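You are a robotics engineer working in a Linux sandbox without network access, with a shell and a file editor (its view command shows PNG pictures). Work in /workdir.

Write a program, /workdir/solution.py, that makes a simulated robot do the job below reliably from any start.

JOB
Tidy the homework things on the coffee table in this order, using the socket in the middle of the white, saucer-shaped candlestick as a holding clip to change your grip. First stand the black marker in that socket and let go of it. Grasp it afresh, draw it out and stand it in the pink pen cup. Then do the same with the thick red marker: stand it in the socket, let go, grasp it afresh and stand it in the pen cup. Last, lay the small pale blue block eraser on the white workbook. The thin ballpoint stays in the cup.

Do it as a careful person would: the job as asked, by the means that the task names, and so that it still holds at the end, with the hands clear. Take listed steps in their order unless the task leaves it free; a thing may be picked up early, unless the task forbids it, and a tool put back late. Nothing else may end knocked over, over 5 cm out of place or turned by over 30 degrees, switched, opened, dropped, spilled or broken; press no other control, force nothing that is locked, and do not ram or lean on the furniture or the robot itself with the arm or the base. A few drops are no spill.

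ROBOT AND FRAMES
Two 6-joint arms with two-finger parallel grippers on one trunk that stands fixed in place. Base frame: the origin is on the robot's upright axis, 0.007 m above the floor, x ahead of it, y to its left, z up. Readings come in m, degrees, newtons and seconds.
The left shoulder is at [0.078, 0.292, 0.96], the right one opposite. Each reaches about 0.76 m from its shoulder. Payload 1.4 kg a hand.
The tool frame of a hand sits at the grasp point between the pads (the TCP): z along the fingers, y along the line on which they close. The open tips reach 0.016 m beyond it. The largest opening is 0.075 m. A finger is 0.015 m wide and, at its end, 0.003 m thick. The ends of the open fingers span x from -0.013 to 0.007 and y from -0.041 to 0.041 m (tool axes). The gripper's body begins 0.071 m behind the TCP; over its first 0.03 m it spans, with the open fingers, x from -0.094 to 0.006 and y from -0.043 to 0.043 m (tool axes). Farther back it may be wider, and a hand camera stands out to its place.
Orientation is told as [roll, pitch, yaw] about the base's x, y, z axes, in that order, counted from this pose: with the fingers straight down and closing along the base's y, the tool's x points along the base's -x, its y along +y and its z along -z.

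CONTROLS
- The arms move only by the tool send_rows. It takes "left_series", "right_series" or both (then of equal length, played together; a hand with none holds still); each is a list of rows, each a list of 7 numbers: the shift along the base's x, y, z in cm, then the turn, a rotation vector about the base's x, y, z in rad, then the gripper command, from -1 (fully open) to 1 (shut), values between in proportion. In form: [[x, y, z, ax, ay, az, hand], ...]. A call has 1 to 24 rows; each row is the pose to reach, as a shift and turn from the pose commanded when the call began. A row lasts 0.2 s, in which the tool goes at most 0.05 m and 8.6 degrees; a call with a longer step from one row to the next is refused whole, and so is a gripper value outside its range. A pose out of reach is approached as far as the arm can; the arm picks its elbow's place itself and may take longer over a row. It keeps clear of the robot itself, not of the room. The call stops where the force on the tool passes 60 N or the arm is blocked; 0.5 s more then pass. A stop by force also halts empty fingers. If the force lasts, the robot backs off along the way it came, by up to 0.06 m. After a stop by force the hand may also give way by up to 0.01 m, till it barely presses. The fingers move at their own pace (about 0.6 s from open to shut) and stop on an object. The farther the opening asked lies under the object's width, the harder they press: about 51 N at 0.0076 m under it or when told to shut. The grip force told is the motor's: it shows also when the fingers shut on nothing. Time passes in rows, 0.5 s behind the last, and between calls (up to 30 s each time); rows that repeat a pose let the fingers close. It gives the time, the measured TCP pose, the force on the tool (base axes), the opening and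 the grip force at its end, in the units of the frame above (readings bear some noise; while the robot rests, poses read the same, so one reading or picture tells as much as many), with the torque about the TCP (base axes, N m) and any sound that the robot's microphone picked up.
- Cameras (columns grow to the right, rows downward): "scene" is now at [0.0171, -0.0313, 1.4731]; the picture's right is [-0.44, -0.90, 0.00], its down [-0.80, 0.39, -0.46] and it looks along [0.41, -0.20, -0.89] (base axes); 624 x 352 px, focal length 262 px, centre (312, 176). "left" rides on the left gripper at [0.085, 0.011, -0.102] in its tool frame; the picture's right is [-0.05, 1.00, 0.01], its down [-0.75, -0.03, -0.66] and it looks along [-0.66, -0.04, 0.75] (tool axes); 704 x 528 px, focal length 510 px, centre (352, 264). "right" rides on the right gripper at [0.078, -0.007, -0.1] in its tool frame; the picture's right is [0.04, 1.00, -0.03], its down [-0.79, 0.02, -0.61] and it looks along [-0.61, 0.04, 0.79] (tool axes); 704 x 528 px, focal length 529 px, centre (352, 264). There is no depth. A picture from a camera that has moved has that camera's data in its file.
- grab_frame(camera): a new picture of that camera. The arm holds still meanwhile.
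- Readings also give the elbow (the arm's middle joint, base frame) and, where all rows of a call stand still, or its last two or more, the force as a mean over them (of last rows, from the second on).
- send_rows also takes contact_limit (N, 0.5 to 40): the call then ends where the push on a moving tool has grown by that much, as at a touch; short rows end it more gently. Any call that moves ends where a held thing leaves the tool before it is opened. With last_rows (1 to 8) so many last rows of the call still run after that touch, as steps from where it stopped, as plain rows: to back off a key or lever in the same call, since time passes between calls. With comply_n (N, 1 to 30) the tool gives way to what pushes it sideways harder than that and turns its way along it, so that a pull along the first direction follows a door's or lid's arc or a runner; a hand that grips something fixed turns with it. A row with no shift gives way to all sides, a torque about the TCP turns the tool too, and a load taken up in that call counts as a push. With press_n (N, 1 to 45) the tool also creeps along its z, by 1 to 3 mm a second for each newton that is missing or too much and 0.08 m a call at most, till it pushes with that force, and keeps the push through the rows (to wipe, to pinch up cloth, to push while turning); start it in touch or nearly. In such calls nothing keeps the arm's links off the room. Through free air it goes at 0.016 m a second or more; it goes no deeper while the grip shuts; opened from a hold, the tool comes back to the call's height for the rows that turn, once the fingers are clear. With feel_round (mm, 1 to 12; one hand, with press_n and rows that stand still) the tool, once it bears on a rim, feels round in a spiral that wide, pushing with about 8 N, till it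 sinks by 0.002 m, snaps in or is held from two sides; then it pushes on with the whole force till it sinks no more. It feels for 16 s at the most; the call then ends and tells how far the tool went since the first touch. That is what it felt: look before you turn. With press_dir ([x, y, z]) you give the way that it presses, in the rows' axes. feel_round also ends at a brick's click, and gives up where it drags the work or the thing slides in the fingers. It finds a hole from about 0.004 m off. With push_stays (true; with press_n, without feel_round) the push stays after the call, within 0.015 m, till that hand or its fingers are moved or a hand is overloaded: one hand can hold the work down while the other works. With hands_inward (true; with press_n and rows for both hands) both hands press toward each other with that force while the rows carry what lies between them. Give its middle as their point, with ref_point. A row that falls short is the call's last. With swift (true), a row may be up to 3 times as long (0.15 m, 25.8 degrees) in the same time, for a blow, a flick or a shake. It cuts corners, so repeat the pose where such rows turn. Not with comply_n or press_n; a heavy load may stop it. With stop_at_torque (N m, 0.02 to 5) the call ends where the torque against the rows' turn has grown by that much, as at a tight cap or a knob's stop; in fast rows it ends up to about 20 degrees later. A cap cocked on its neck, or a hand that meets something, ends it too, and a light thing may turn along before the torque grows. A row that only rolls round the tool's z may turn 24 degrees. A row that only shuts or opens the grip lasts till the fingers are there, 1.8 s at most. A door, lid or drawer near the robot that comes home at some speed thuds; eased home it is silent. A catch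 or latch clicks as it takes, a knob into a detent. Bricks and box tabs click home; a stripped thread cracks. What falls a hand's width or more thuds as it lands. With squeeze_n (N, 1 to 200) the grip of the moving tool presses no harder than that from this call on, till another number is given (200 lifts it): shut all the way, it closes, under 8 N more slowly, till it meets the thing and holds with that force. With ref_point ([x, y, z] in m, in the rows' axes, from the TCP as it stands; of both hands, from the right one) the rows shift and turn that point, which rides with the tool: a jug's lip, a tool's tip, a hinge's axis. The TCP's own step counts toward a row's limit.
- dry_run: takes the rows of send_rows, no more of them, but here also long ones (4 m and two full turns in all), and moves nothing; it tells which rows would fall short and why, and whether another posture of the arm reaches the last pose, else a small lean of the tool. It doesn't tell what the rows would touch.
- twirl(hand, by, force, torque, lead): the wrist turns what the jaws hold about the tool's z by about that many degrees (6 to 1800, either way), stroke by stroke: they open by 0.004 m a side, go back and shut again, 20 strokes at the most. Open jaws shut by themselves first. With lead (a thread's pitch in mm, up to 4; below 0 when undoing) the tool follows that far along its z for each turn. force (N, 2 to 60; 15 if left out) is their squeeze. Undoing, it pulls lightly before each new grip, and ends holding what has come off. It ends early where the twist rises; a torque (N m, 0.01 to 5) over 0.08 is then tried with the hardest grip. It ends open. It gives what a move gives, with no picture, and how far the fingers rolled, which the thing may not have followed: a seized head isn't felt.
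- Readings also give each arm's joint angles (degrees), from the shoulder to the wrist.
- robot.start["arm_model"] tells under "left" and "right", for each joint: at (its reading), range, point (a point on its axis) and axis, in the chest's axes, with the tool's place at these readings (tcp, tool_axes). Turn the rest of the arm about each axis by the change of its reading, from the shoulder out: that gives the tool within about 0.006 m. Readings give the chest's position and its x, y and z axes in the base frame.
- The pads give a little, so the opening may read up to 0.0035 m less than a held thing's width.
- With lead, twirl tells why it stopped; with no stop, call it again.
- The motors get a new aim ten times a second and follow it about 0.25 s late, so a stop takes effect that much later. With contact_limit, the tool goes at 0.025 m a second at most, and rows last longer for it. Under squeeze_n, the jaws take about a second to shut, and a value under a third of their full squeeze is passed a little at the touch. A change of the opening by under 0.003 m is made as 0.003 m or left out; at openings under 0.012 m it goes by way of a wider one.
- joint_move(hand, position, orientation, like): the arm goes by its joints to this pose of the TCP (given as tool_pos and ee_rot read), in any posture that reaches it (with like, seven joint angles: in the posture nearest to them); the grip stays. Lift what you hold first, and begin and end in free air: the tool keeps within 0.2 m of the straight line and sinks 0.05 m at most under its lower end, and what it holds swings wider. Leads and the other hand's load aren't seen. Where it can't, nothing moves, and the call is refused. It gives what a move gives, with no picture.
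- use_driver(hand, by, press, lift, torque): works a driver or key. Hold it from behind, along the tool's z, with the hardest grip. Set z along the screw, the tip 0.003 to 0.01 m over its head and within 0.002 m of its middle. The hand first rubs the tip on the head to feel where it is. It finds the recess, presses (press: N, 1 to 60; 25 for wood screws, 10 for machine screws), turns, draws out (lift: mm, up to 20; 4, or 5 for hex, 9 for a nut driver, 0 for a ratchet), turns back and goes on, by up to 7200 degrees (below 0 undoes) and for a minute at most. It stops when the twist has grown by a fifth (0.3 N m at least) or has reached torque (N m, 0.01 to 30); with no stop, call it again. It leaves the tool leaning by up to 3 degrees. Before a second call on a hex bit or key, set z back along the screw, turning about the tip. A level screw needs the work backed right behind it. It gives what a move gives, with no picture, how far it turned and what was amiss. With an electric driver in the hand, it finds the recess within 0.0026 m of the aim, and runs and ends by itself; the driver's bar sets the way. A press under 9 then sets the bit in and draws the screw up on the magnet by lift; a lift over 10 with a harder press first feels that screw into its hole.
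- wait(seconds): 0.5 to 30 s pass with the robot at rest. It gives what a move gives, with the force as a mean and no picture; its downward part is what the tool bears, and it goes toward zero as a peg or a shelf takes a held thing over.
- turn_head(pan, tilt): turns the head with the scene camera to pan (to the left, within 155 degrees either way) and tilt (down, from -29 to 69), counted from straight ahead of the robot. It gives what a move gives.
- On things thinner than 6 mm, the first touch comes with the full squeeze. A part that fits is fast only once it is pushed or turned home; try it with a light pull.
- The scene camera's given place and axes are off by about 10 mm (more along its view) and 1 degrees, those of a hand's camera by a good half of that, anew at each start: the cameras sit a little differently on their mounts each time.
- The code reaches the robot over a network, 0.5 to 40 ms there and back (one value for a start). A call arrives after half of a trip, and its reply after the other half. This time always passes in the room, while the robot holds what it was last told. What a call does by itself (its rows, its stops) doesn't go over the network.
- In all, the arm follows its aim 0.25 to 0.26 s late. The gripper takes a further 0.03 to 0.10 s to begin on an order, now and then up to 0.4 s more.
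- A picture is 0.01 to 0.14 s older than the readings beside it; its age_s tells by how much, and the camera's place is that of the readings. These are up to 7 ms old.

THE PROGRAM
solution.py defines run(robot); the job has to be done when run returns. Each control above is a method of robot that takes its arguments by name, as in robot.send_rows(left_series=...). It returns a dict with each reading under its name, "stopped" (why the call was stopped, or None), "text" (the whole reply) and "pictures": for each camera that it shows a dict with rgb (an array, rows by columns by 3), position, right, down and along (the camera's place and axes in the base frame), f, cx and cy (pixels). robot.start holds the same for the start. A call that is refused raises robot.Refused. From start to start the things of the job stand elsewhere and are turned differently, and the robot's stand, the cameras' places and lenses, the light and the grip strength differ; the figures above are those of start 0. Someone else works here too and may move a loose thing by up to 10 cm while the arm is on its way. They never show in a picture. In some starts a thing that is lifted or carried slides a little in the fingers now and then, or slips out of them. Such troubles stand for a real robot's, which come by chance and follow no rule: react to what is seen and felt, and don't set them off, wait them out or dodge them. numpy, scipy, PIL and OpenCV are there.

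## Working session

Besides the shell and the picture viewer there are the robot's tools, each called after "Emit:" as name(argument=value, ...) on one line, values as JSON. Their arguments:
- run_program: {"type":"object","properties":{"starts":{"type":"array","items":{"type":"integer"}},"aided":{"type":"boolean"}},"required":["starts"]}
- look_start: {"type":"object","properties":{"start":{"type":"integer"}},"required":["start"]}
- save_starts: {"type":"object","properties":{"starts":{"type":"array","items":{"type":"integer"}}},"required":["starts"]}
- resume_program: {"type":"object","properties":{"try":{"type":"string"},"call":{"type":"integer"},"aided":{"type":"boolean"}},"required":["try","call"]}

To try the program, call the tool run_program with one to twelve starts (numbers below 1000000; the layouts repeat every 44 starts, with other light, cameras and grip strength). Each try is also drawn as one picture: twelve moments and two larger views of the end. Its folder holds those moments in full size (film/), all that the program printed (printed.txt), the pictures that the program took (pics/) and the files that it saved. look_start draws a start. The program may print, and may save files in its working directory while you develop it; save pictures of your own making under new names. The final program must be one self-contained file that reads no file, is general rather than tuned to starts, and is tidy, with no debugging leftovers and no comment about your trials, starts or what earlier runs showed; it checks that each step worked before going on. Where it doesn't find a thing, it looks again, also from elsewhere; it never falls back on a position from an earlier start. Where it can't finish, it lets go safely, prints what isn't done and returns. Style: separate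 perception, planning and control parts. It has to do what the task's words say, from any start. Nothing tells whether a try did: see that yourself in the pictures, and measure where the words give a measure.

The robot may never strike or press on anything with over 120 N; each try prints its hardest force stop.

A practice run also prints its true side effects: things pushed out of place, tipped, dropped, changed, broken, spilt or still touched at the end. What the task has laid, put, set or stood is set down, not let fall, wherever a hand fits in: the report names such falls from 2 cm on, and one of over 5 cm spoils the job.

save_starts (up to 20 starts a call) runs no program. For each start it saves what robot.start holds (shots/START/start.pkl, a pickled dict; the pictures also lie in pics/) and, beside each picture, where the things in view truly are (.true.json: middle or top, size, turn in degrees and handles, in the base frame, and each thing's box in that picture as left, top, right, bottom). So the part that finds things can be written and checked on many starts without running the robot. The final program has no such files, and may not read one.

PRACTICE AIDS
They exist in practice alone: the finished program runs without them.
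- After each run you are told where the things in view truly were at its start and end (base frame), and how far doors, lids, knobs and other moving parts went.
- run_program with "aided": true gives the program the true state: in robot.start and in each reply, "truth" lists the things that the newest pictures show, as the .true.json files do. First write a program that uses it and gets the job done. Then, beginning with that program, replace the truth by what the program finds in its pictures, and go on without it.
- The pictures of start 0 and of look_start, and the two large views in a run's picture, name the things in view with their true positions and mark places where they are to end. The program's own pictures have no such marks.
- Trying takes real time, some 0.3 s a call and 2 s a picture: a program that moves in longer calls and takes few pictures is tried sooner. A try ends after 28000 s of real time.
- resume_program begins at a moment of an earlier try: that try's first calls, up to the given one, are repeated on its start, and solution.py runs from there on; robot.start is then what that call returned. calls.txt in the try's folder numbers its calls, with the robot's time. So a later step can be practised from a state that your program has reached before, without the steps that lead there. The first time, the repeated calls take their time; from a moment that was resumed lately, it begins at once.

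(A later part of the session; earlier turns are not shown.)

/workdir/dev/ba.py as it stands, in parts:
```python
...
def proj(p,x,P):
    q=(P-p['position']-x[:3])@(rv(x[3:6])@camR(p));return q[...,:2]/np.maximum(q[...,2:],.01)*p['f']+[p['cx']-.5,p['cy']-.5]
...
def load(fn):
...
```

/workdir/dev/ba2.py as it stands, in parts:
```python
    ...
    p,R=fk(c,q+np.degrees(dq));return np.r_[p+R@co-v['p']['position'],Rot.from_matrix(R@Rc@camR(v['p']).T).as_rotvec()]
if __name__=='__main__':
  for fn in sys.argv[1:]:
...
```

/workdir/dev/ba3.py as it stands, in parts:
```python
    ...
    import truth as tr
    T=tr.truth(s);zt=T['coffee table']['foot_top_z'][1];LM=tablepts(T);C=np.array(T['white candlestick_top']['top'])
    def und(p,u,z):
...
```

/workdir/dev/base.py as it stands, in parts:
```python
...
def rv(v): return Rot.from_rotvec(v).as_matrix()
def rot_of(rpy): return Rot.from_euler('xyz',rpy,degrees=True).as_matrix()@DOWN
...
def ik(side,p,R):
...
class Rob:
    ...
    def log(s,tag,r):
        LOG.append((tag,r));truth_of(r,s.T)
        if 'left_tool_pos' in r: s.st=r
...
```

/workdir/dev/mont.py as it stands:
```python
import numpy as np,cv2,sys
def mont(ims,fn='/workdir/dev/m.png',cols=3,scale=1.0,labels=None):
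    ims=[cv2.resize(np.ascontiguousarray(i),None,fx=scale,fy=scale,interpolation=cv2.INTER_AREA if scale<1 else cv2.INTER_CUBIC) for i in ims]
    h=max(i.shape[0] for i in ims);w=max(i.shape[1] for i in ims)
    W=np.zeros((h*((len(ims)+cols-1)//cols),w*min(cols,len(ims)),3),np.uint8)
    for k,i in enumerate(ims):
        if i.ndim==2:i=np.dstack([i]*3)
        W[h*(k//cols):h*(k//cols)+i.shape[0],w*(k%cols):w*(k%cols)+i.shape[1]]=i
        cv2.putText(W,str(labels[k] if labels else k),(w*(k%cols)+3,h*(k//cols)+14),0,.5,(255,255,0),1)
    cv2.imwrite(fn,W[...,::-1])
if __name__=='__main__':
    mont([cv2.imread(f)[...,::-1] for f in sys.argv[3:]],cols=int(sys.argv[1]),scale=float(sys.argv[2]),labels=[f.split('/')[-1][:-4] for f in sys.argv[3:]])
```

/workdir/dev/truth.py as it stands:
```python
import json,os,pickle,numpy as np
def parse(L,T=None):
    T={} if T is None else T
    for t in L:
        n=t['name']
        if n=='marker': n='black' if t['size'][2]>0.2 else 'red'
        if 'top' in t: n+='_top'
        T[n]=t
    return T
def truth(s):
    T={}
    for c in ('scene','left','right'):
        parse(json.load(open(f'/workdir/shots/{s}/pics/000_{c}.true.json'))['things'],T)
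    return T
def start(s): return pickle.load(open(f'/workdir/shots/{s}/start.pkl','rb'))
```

Emit:
run_program(starts=[0], aided=true)

```text
start 0: the program ran to its end; ended at 59 s after 53 calls; force stops 0; side effects: none; picture: runs/008_start0/film.png
truly, at the start (base frame, m): marker middle [0.348, -0.032, 0.421], turned -89.0 degrees; white candlestick top [0.485, 0.196, 0.419], turned 1.0 degrees; marker middle [0.345, -0.057, 0.421], turned -89.0 degrees; eraser middle [0.364, 0.125, 0.427], turned -179.0 degrees; workbook middle [0.501, -0.282, 0.421], turned -35.0 degrees; ballpoint pen middle [0.497, 0.015, 0.5], turned 113.0 degrees; pen cup middle [0.515, 0.023, 0.476], turned 114.0 degrees; enamel candlestick middle [0.498, 0.197, 0.431], turned 1.0 degrees; coffee table middle [0.496, 0.056, 0.204], turned -91.0 degrees
truly, at the end (base frame, m): marker middle [0.348, -0.032, 0.421], turned -89.0 degrees; white candlestick top [0.485, 0.196, 0.419], turned 1.0 degrees; marker middle [0.345, -0.057, 0.421], turned -89.0 degrees; workbook middle [0.501, -0.282, 0.421], turned -35.0 degrees; ballpoint pen middle [0.497, 0.015, 0.5], turned 113.0 degrees; pen cup middle [0.515, 0.023, 0.476], turned 114.0 degrees
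(array([ 17.5,  32.8,   0. , 111. ,  19.5,  47.6, -66. ]), np.float64(0.34139992760352483))
[ 0.6 -2.6 -4.5 -0.5  0.9 -0.8]
[0.0, 98.3, 0.0, 46.9] [-10.4, 0.5, 8.6] []
[0.0, 100.7, 0.0, 45.4] [-12.2, -0.1, 8.7] []
[0.0, 104.3, 0.0, 41.8] [-2.9, -0.1, 3.5] []
[-0.1, 107.2, 0.0, 38.3] [1.6, -0.3, -2.4] []
[0.0, 109.7, 0.0, 36.7] [-9.4, -0.5, 8.4] []
[0.0, 112.6, 0.0, 33.3] [4.8, -0.4, -3.6] []
[0.0, 116.6, 0.0, 29.4] [-8.5, -0.3, 8.9] []
[25.0, 95.7, 0.0, 48.8] [1.8, -0.2, -0.1] []
[25.0, 100.8, 0.0, 45.8] [-2.0, -0.1, 1.9] []
[25.0, 104.0, 0.0, 41.4] [-0.3, 0.4, -0.4] []
[25.0, 107.7, 0.0, 38.5] [-8.3, 4.5, 7.2] []
[24.9, 109.9, 0.0, 35.9] [-0.3, 0.5, 0.1] []
[25.1, 113.1, 0.0, 32.7] [-0.1, 0.3, 0.7] []
[25.0, 115.7, 0.0, 30.6] [-2.1, 3.0, 3.5] []
[40.0, 96.0, 0.0, 49.4] [-10.4, 8.0, 6.9] []
[40.1, 101.1, 0.0, 44.5] [-9.1, 7.6, 8.7] []
[40.1, 104.1, 0.0, 42.0] [-3.9, 2.2, 4.9] []
[40.1, 106.8, 0.0, 39.0] [-8.4, 6.8, 7.4] []
[40.1, 110.6, 0.0, 35.3] [-7.9, 6.3, 7.4] []
[40.0, 112.8, 0.0, 33.6] [-3.9, 3.2, 5.2] []
[39.9, 116.3, 0.0, 29.2] [-5.8, 4.0, 5.8] []
[49.9, 96.0, 0.0, 48.7] [-3.0, 5.1, 4.6] []
[50.1, 100.7, 0.0, 45.6] [-7.6, 8.3, 6.9] []
[50.1, 104.0, 0.0, 41.7] [-7.7, 9.6, 9.3] []
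[50.2, 107.1, 0.0, 39.4] [-1.3, 1.7, 1.5] []
[50.0, 109.5, 0.0, 36.3] [-0.1, 0.2, 1.6] []
[50.1, 113.4, 0.0, 32.8] [-3.0, 5.8, 7.0] []
[50.0, 115.5, 0.0, 30.4] [-4.6, 6.4, 6.8] []
[57.9, 96.1, 0.0, 48.9] [-1.9, 4.5, 5.3] []
[58.0, 101.2, 0.0, 44.9] [-6.0, 10.4, 9.1] []
[58.1, 103.9, 0.0, 42.0] [-6.8, 11.3, 10.2] []
[57.9, 104.9, 0.0, 40.9] [-7.3, 11.7, 10.1] ["left hand out of reach, approached as far as the arm can: row 1 (row 1: the arm would meet the robot's body; short by 0.012 m and 0.0 degrees)"]
```

```bash
cd /workdir/dev; cat > hv.py <<'E'
from ba import *
from mont import mont
L=pickle.load(open('../runs/008_start0/log.pkl','rb'));ims=[]
for t,r in L:
    if 'left_tool_pos' in r: st=r
    if t=='pic':
        p=r['pictures']['right'];im=(255*(p['rgb']/255.)**.6).astype(np.uint8);R=rot_of(st['left_ee_rot']);o=np.array(st['left_tool_pos'])
        e=R[:,0] if len(ims)==0 else R[:,1];o=o+(0 if len(ims)==0 else -.044*R[:,0])
        for a in np.arange(-.12,.121,.02):
            for b in np.arange(-.2,.021,.02):
                cv2.circle(im,proj(p,np.zeros(6),o+a*e+b*R[:,2]).round().astype(int),1,(255,0,0) if abs(a)<1e-6 or abs(b)<1e-6 else (0,255,0),-1)
        ims.append(im[400::-1,::-1])
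mont(ims,cols=2,scale=1.2)
E
python3 hv.py
```

```text
(no output)
```

View /workdir/dev/m.png

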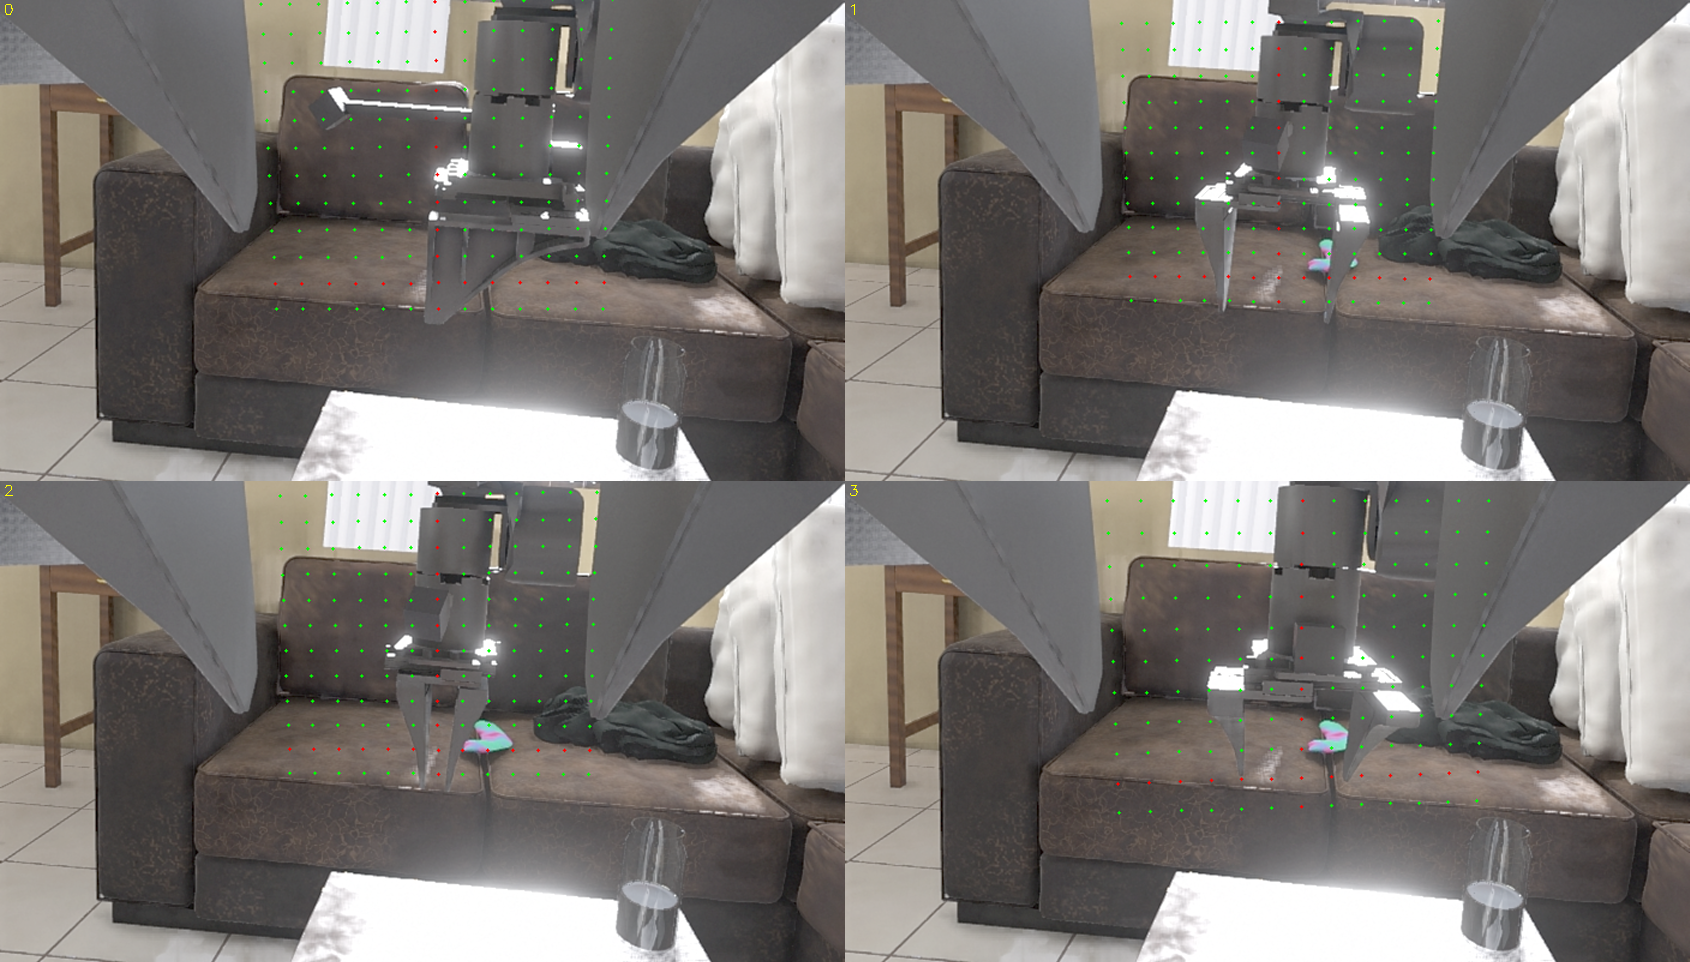

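```bash
cd /workdir/dev; cat > feas.py <<'E'
from base import *
import truth as tr,itertools
def dot(a,b): return (a*b).sum(-1)
def unit(a): return a/np.linalg.norm(a,axis=-1,keepdims=True)
def margin(side,p,R):
    s=1 if side=='left' else -1
    x,z=R[...,0],R[...,2]
    W=p-0.044*x-0.1663*z-[0.06,0.3*s,0.96]
    az=np.arctan2(W[...,1],W[...,0]);u=np.stack([np.cos(az),np.sin(az),0*az],-1);n=np.stack([-np.sin(az),np.cos(az),0*az],-1)
    lat=np.arcsin(np.clip(dot(z,n),-1,1));pitch=np.arctan2(dot(z,u),z[...,2])%(2*np.pi)
    r=np.hypot(W[...,0],W[...,1])-0.02-0.074*np.sin(pitch);h=W[...,2]-0.074*np.cos(pitch)
    d=np.hypot(r,h);a,b=0.264,0.2522
    el=np.arccos(np.clip((d*d-a*a-b*b)/(2*a*b),-1,1))
    q2=np.arctan2(r,h)-np.arctan2(b*np.sin(el),a+b*np.cos(el));q3=el+np.radians(13.76)
    y0=unit(n-dot(n,z)[...,None]*z);roll=np.arctan2(dot(x,y0),dot(x,np.cross(y0,z)))
    q1=np.degrees(-s*az);D=np.degrees
    ex=.06+np.cos(az)*(.02+a*np.sin(q2));ez=.96+a*np.cos(q2);wx=.06+np.cos(az)*(.02+r);wz=.96+h
    cl=np.min([np.hypot(np.maximum(ex+(wx-ex)*t-.16,0),np.maximum(abs(ez+(wz-ez)*t-.88)-.013,0))-.028-.012*t for t in np.linspace(0,1,8)],0)
    return np.min([(.5162-d)*1000,(np.interp(q1,[48,55,60,65,70],[118,109,105,103,99])-D(q2))*4,(88-abs(D(pitch-q2-q3)))*3,(75-abs(D(lat)))*3,(118-abs(D(roll)))*2,(139-D(q3))*4,cl*1000],0)
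def frame(d,e,a):
    """d: marker down dir, e: perpendicular approach dir, a signed"""
    a=np.radians(a);z=np.cos(a)*d+abs(np.sin(a))*e;x=np.sign(a)*(-abs(np.sin(a))*d+np.cos(a)*e)
    return np.stack([x,np.cross(z,x),z],-1)
Z=np.array([0,0,1.])
if __name__=='__main__':
  for s in range(44):
    T=tr.truth(s);zt=T['coffee table']['foot_top_z'][1];C=np.array(T['white candlestick_top']['top']);out=''
    for name in('black','red'):
        t=T[name];yaw=np.radians(t['yaw']+90);d0=np.array([np.cos(yaw),np.sin(yaw),0]);Ln=t['size'][2];res={}
        for side,flip,sg in itertools.product(('left','right'),(1,-1),(1,)):
          best=(-99,)
          for a,L in itertools.product(range(45,91,5),np.arange(.08,Ln-.034,.01)):
            d=d0*flip;p=t['centre']+d*(Ln/2-L)+[0,0,.008];m1=max(margin(side,p,frame(d,rv(d*np.radians(b))@-Z,a*sg)) for b in(-B,0,B)) if (B:=8) else 0
            psi=np.radians(np.arange(0,360,5));e=np.c_[np.cos(psi),np.sin(psi),0*psi]
            rad=unit((C-[.06,.3 if side=='left' else -.3,0])*[1,1,0]);m2=-99
            for tl in(0,4):
                Q=rv(np.cross(rad,Z)*np.radians(tl));m=margin(side,C+Q@Z*(L+.004),Q@frame(-Z,e,a*sg))
                cup=np.array(T['pen cup']['centre']);m=np.where(e@unit((cup-C)*[1,1,0])<-.6,-99,m)
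                m2=max(m2,m.max())
            best=max(best,(round(min(m1,m2)),a,round(L*100)))
          if best[0]>-5: out+=f' {name[0]}:{side[0]}{"U" if flip>0 else "D"}{best}'.replace(', ',',')
    print(s,out)
E
python3 feas.py
```

```text
0  b:lU(33,60,11) r:lU(20,65,11)
1  b:rU(11,45,15) r:lU(-2,75,10) r:rU(6,45,12)
2  b:lU(4,60,18) r:lU(25,45,13)
3  b:rU(41,60,18) r:rU(35,50,14)
4  b:lU(31,65,15) r:lU(14,70,14)
5  b:lU(61,50,9) r:lU(52,55,9)
6  b:lU(44,60,9) r:lU(51,55,8)
7  b:lU(2,75,10)
8  b:lU(13,70,18)
9  b:lU(55,55,8) r:lU(51,55,8)
10  b:lU(13,50,18) r:lU(15,45,15)
11  b:lU(63,55,10) r:lU(59,55,8)
12  b:lU(42,60,9) r:lU(28,65,9)
13  b:rD(24,45,18) r:rD(48,45,15)
14  b:lU(42,55,15) r:lU(38,55,14)
15  b:lU(60,50,11) r:lU(55,55,11)
16  b:lU(21,65,17)
17  b:rU(-1,55,16)
18  b:lU(35,60,16) r:lU(34,55,14)
19  b:lU(46,60,8) r:lU(46,60,9)
20  b:lU(43,55,13) r:lU(47,55,14)
21  b:lU(37,60,9) r:lU(23,65,9)
22  b:lU(54,50,11) r:lU(50,55,12)
23  b:rU(38,60,17) r:rU(37,60,15)
24  b:lU(26,60,12) r:lU(37,50,14)
25  b:lU(48,55,8) r:lU(41,60,9)
26  b:lU(27,65,15) r:lU(8,70,15)
27  b:rU(7,45,13) r:lU(9,70,8) r:lD(-4,75,8) r:rU(-2,45,11)
28  b:lU(43,50,13) r:lU(40,55,14)
29  b:lU(-2,75,11) r:lU(17,70,9) r:lD(4,75,8)
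30  b:lU(52,55,9) r:lU(56,55,11)
31  b:lU(4,70,18) r:lU(18,70,15)
32  b:lD(-1,45,18) b:rD(8,45,18) r:rD(-2,45,15)
33  b:rU(55,55,16) r:rU(53,50,15)
34  b:lU(31,65,9) r:lU(21,65,8)
35  b:lU(46,55,18) r:lU(43,45,15)
36  b:lU(67,50,10) r:lU(59,50,9)
37  b:lU(30,60,16) r:lU(35,50,15)
38  b:lU(61,55,8) r:lU(61,55,8)
39  b:lU(20,55,18) r:lU(3,60,15)
40  b:lU(32,60,8) r:lU(22,65,8)
41  b:lU(24,50,18) r:lU(20,45,15)
42  b:rU(20,55,17) r:rU(13,45,10)
43  b:lU(23,65,9) b:lD(-3,75,8) r:lU(32,60,8)
```

```bash
cd /workdir/dev; cat > fz.py <<'E'
from ba import *
from mont import mont
ims=[]
for f in('005_start0','006_start16'):
    L=pickle.load(open(f'../runs/{f}/log.pkl','rb'))
    P=[r['pictures']['left'] for t,r in L if t=='pic' and 'left' in r['pictures']]
    G=0
    for p in P:
        g=cv2.GaussianBlur(np.log(p['rgb'].astype(np.float32).mean(2)+20),(0,0),.8);m=np.hypot(*np.gradient(g));G=G+m/(m+.03)
    im=np.dstack([np.clip(G/len(P)*400-40,0,255).astype(np.uint8)]*3)[170:480,60:660]
    im=cv2.resize(im,None,fx=2,fy=2,interpolation=cv2.INTER_CUBIC)
    for u in range(100,660,50): cv2.putText(im,str(u),((u-60)*2,12),0,.4,(255,255,0));cv2.line(im,((u-60)*2,0),((u-60)*2,20),(255,255,0))
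    for v in range(200,480,50): cv2.putText(im,str(v),(0,(v-170)*2),0,.4,(255,255,0));cv2.line(im,(0,(v-170)*2),(20,(v-170)*2),(255,255,0))
    ims.append(im)
mont(ims,cols=1)
E
python3 fz.py
```

```text
(no output)
```

View /workdir/dev/m.png

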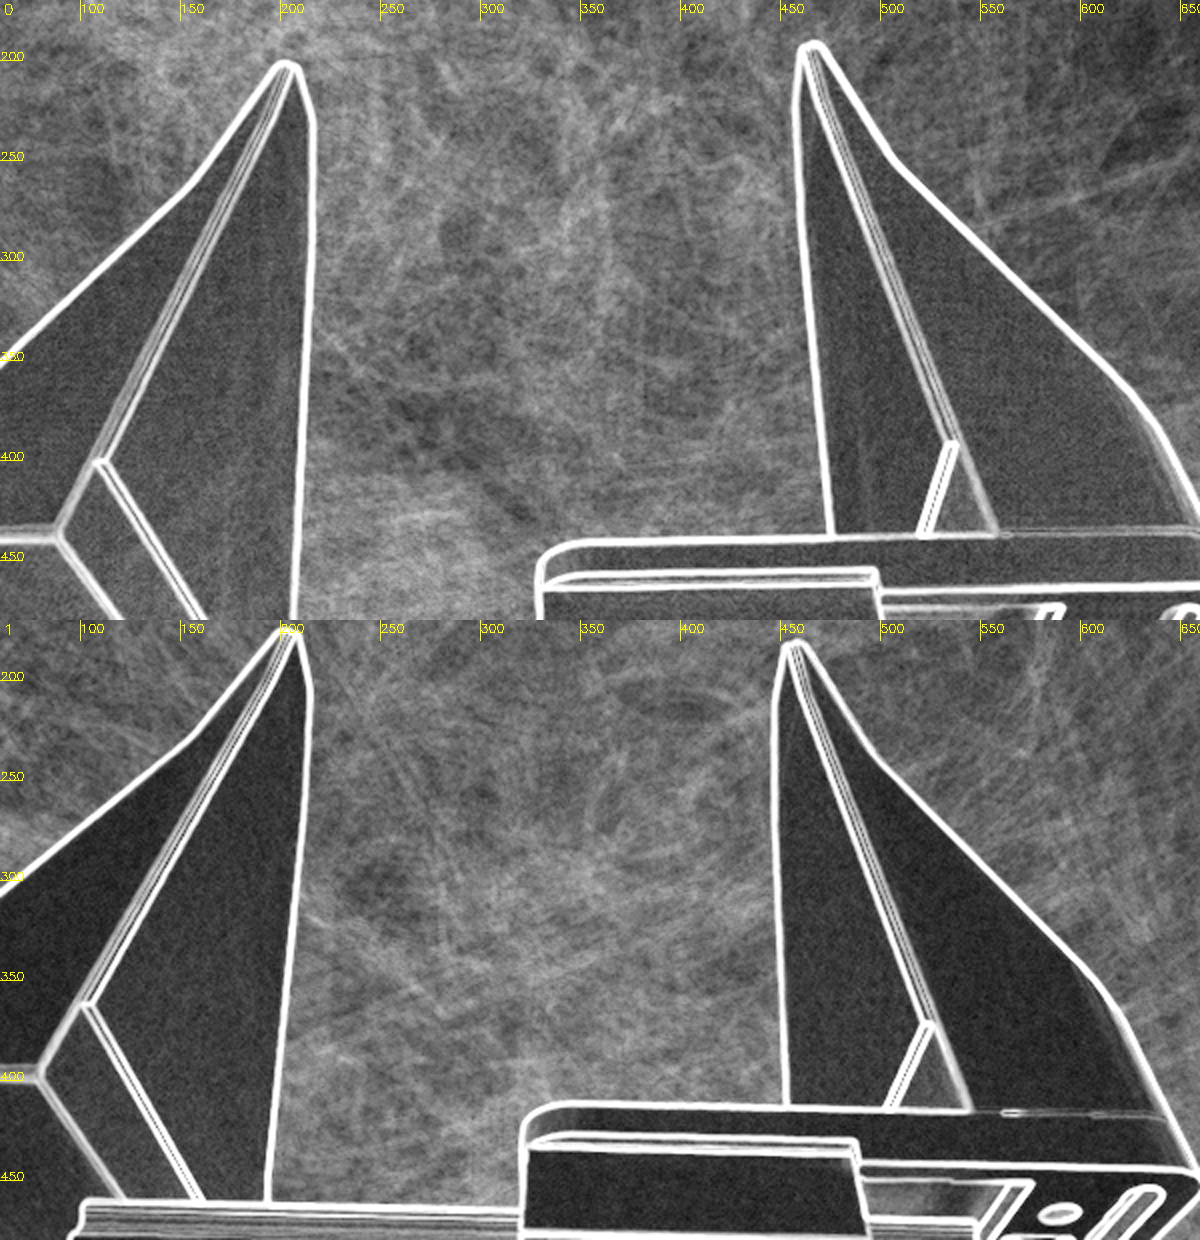

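```bash
cd /workdir/dev; cat > fr.py <<'E'
from base import *
import re
np.set_printoptions(precision=2)
for s in(2,16,23):
    L=pickle.load(open(f'../runs/006_start{s}/log.pkl','rb'));S=[]
    for t,r in L:
        if 'left_tool_pos' in r: st=r
        if t=='pic' and 'scene' not in r['pictures']: S.append((list(r['pictures'])[0],st))
    E=[np.array(re.search(r'\[(.*?)\]',l).group(1).split(),float) for l in open(f'../runs/006_start{s}/printed.txt') if l.startswith(('left','right'))]
    for hand in('left','right'):
        X=[];Y=[];Q=[];prev=None;ps=None
        for (h,st),e in zip(S,E):
            if h!=hand: continue
            p=np.array(st[h+'_tool_pos']);R=rot_of(st[h+'_ee_rot']);q=np.delete(ik(h,p,R)[0],2);qt=np.delete(ik(h,p-e[:3]/1000,rv(-np.radians(e[3:]))@R)[0],2)
            if abs(e[:3]).max()>15: prev=None;ps=None;continue
            if prev is not None:
                sg=np.clip((q-prev)/1.5,-1,1)
                if ps is not None: X.append(sg-ps);Y.append(qt-q)
                ps=sg
            prev=q
        X=np.array(X);Y=np.array(Y);d=(X*Y).sum(0)/(X*X).sum(0);print(s,hand,d,(Y-X*d).std(0))
E
python3 fr.py; python3 -c "
import pickle,cv2
from mont import *
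import truth as tr
a=tr.start(39)['pictures']['left']['rgb'][0:300,0:260]
b=tr.start(1)['pictures']['left']['rgb'][20:320,170:600]
c=tr.start(6)['pictures']['left']['rgb'][0:300,0:450]
mont([np.hstack([a,b]),c],cols=1,scale=2.2)
"
```

```text
2 left [ 0.15  0.56  0.07 -0.22  0.21  0.37] [0.25 1.35 2.86 2.34 0.49 0.61]
2 right [0.06 0.87 0.68 0.41 0.11 0.44] [0.25 0.36 0.59 0.77 0.51 0.55]
16 left [0.13 0.46 0.09 0.07 0.32 0.45] [0.23 0.92 1.94 1.99 0.54 0.42]
16 right [0.01 0.69 0.17 0.1  0.34 0.35] [0.11 0.51 1.63 1.72 0.42 0.41]
23 left [0.11 0.64 0.26 0.12 0.24 0.33] [0.26 0.51 1.06 1.28 0.51 0.52]
23 right [ 0.17  0.42 -0.38  0.23  0.19  0.37] [0.34 0.41 1.05 1.54 0.54 0.58]
```

View /workdir/dev/m.png

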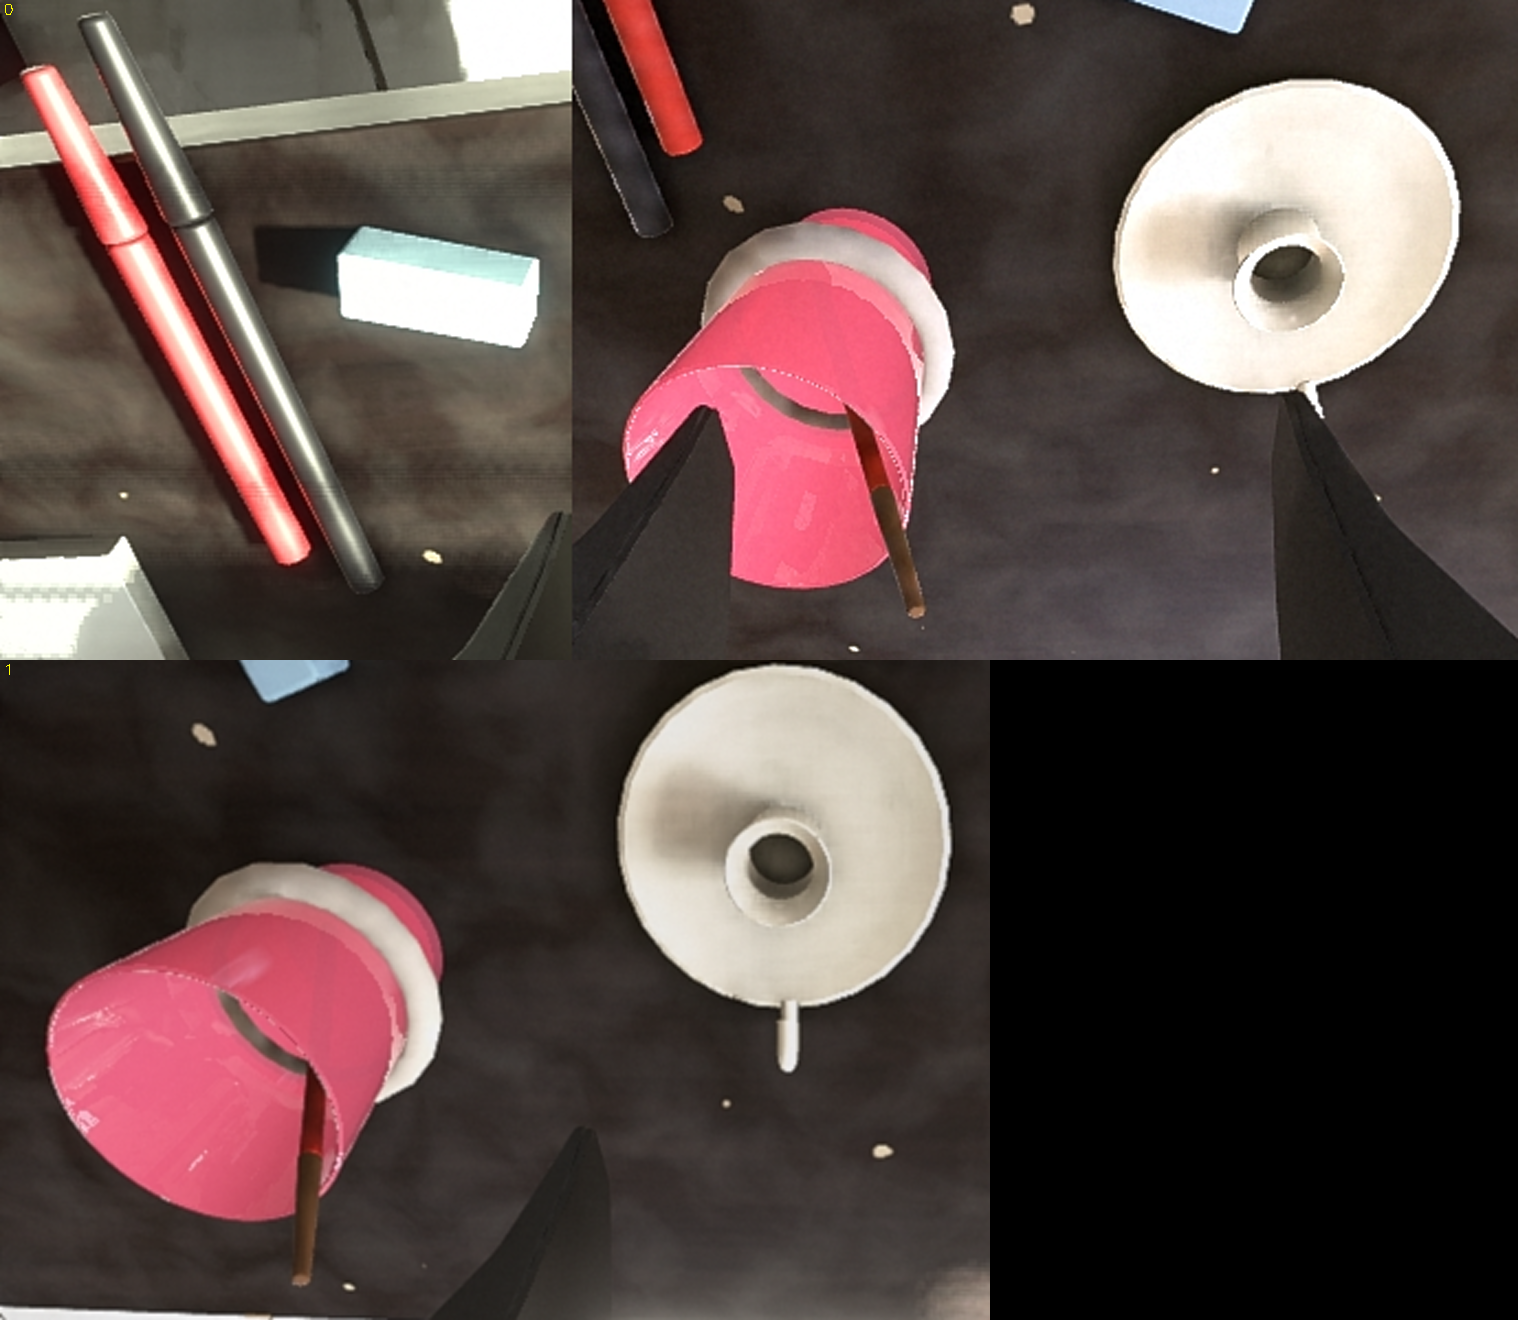

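```bash
cd /workdir; ls; ls dev; cat dev/base.py; cat dev/truth.py; cat dev/mont.py
```

```text
dev
pics
runs
shots
solution.py
start0
ba.py
ba2.py
ba3.py
base.py
box2.py
boxpose.py
feas.py
fr.py
fz.py
hv.py
kin.py
lay.png
m.png
m0.png
m1.png
mont.py
ov.py
plot.py
short.py
tab.py
truth.py
v0.pkl
v_0.pkl
v_16.pkl
v_2.pkl
v_23.pkl
w_0.pkl
w_16.pkl
w_2.pkl
w_23.pkl
import numpy as np
from scipy.spatial.transform import Rotation as Rot
DOWN=np.diag([-1.,1.,-1.])
def rv(v): return Rot.from_rotvec(v).as_matrix()
def rot_of(rpy): return Rot.from_euler('xyz',rpy,degrees=True).as_matrix()@DOWN
def rpy_of(R): return Rot.from_matrix(R@DOWN).as_euler('xyz',degrees=True)
def fk_model(m,q):
    p=np.array(m['tcp']);R=np.array(m['tool_axes']).T
    for j in (6,5,4,3,1,0):
        a=np.array(m['axis'][j]);a=a/np.linalg.norm(a);o=np.array(m['point'][j]);Q=rv(a*np.radians(q[j]-m['at'][j]))
        p=o+Q@(p-o);R=Q@R
    return p+[0,0,.96],R
def ik(side,p,R):
    s=1 if side=='left' else -1
    W=p-0.044*R[:,0]-0.1663*R[:,2]-[0.06,0.3*s,0.96]
    az=np.arctan2(W[1],W[0]);u=np.array([np.cos(az),np.sin(az),0]);n=np.array([-u[1],u[0],0])
    z=R[:,2];lat=np.arcsin(np.clip(z@n,-1,1));pitch=np.arctan2(z@u,z[2])%(2*np.pi)
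    r=np.hypot(W[0],W[1])-0.02-0.074*np.sin(pitch);h=W[2]-0.074*np.cos(pitch)
    d=np.hypot(r,h);a,b=0.264,0.2522
    el=np.arccos(np.clip((d*d-a*a-b*b)/(2*a*b),-1,1))
    q2=np.arctan2(r,h)-np.arctan2(b*np.sin(el),a+b*np.cos(el));q3=el+np.radians(13.76)
    y0=n-(n@z)*z;y0/=np.linalg.norm(y0);x0=np.cross(y0,z)
    roll=np.arctan2(R[:,0]@y0,R[:,0]@x0)
    return np.degrees([-s*az,q2,0,q3,pitch-q2-q3,np.pi/2+s*lat,-s*roll]),d
import pickle,time
LOG=[]
def truth_of(r,T=None):
    T={} if T is None else T
    for t in r.get('truth',[]):
        n=t['name']
        if n=='marker': n='black' if t['size'][2]>0.2 else 'red'
        if 'top' in t: n+='_top'
        T[n]=t
    return T
class Rob:
    def __init__(s,robot): s.r=robot;s.st=robot.start;s.g={'left':-1,'right':-1};s.T=truth_of(robot.start);s.log('start',robot.start)
    def log(s,tag,r):
        LOG.append((tag,r));truth_of(r,s.T)
        if 'left_tool_pos' in r: s.st=r
    def pose(s,h): return np.array(s.st[h+'_tool_pos']),rot_of(s.st[h+'_ee_rot'])
    def shift(s,h,dp,dr=np.zeros(3),hold=0,step=0.04,**k):
        n=max(1,int(np.ceil(max(np.linalg.norm(dp)/step,np.linalg.norm(dr)/np.radians(7.5)))))
        m=int(np.ceil(n/22));n=int(np.ceil(n/m))
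        for _ in range(m):
            rows=[[*(np.array(dp)/m*100*(i+1)/n),*(np.array(dr)/m*(i+1)/n),s.g[h]] for i in range(n)]
            rows=[[float(x) for x in r] for r in rows+rows[-1:]*hold]
            s.log('move',s.r.send_rows(**{h+'_series':rows},**k))
            if s.st['stopped']: print('STOP',s.st['stopped']);break
    def go(s,h,p,R,**k):
        p0,R0=s.pose(h);s.shift(h,p-p0,Rot.from_matrix(R@R0.T).as_rotvec(),**k)
        p0,R0=s.pose(h);return np.r_[(p0-p)*1000,np.degrees(Rot.from_matrix(R0@R.T).as_rotvec())]
    def pic(s,c,tag=''):
        r=s.r.grab_frame(camera=c);s.log('pic'+tag,r);return r['pictures'][c]
def ok(h,p,R):
    q,d=ik(h,p,R);return d<0.5 and abs(q[4])<82 and 10<q[5]<170 and abs(q[6])<112 and q[1]<112
def ori(az,pitch,roll): return rv([0,0,np.radians(az)])@rv([0,-np.radians(pitch),0])@DOWN@rv([0,0,np.radians(roll)])
np.set_printoptions(precision=1,suppress=True,linewidth=200)
def fk(side,q):
    s=1 if side=='left' else -1;q=np.radians(q)
    Z=rv([0,0,-s*q[0]]);a=q[1];b=q[1]+q[3]-np.radians(13.76);c=q[1]+q[3]+q[4]
    W=Z@[.02+.264*np.sin(a)+.2522*np.sin(b)+.074*np.sin(c),0,.264*np.cos(a)+.2522*np.cos(b)+.074*np.cos(c)]+[.06,.3*s,.96]
    R=Z@rv([0,c,0])@rv([-s*(q[5]-np.pi/2),0,0])@rv([0,0,-s*q[6]])
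    return W+.044*R[:,0]+.1663*R[:,2],R
def jgo(r,h,p,R):
    p0,R0=r.pose(h);q0=ik(h,p0,R0)[0];q1=ik(h,p,R)[0]
    for n in range(1,99):
        P=[fk(h,q0+(q1-q0)*i/n) for i in range(n+1)]
        if all(np.linalg.norm(a[0]-b[0])<.04 and Rot.from_matrix(a[1]@b[1].T).magnitude()<np.radians(8) for a,b in zip(P,P[1:])):break
    for i in range(0,n,24):
        rows=[[float(x) for x in[*((a-P[i][0])*100),*Rot.from_matrix(b@P[i][1].T).as_rotvec(),r.g[h]]] for a,b in P[i+1:i+25]]
        r.log('move',r.r.send_rows(**{h+'_series':rows}))
    p0,R0=r.pose(h);return np.r_[(p0-p)*1000,np.degrees(Rot.from_matrix(R0@R.T).as_rotvec())]
import json,os,pickle,numpy as np
def parse(L,T=None):
    T={} if T is None else T
    for t in L:
        n=t['name']
        if n=='marker': n='black' if t['size'][2]>0.2 else 'red'
        if 'top' in t: n+='_top'
        T[n]=t
    return T
def truth(s):
    T={}
    for c in ('scene','left','right'):
        parse(json.load(open(f'/workdir/shots/{s}/pics/000_{c}.true.json'))['things'],T)
    return T
def start(s): return pickle.load(open(f'/workdir/shots/{s}/start.pkl','rb'))
import numpy as np,cv2,sys
def mont(ims,fn='/workdir/dev/m.png',cols=3,scale=1.0,labels=None):
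    ims=[cv2.resize(np.ascontiguousarray(i),None,fx=scale,fy=scale,interpolation=cv2.INTER_AREA if scale<1 else cv2.INTER_CUBIC) for i in ims]
    h=max(i.shape[0] for i in ims);w=max(i.shape[1] for i in ims)
    W=np.zeros((h*((len(ims)+cols-1)//cols),w*min(cols,len(ims)),3),np.uint8)
    for k,i in enumerate(ims):
        if i.ndim==2:i=np.dstack([i]*3)
        W[h*(k//cols):h*(k//cols)+i.shape[0],w*(k%cols):w*(k%cols)+i.shape[1]]=i
        cv2.putText(W,str(labels[k] if labels else k),(w*(k%cols)+3,h*(k//cols)+14),0,.5,(255,255,0),1)
    cv2.imwrite(fn,W[...,::-1])
if __name__=='__main__':
    mont([cv2.imread(f)[...,::-1] for f in sys.argv[3:]],cols=int(sys.argv[1]),scale=float(sys.argv[2]),labels=[f.split('/')[-1][:-4] for f in sys.argv[3:]])
```

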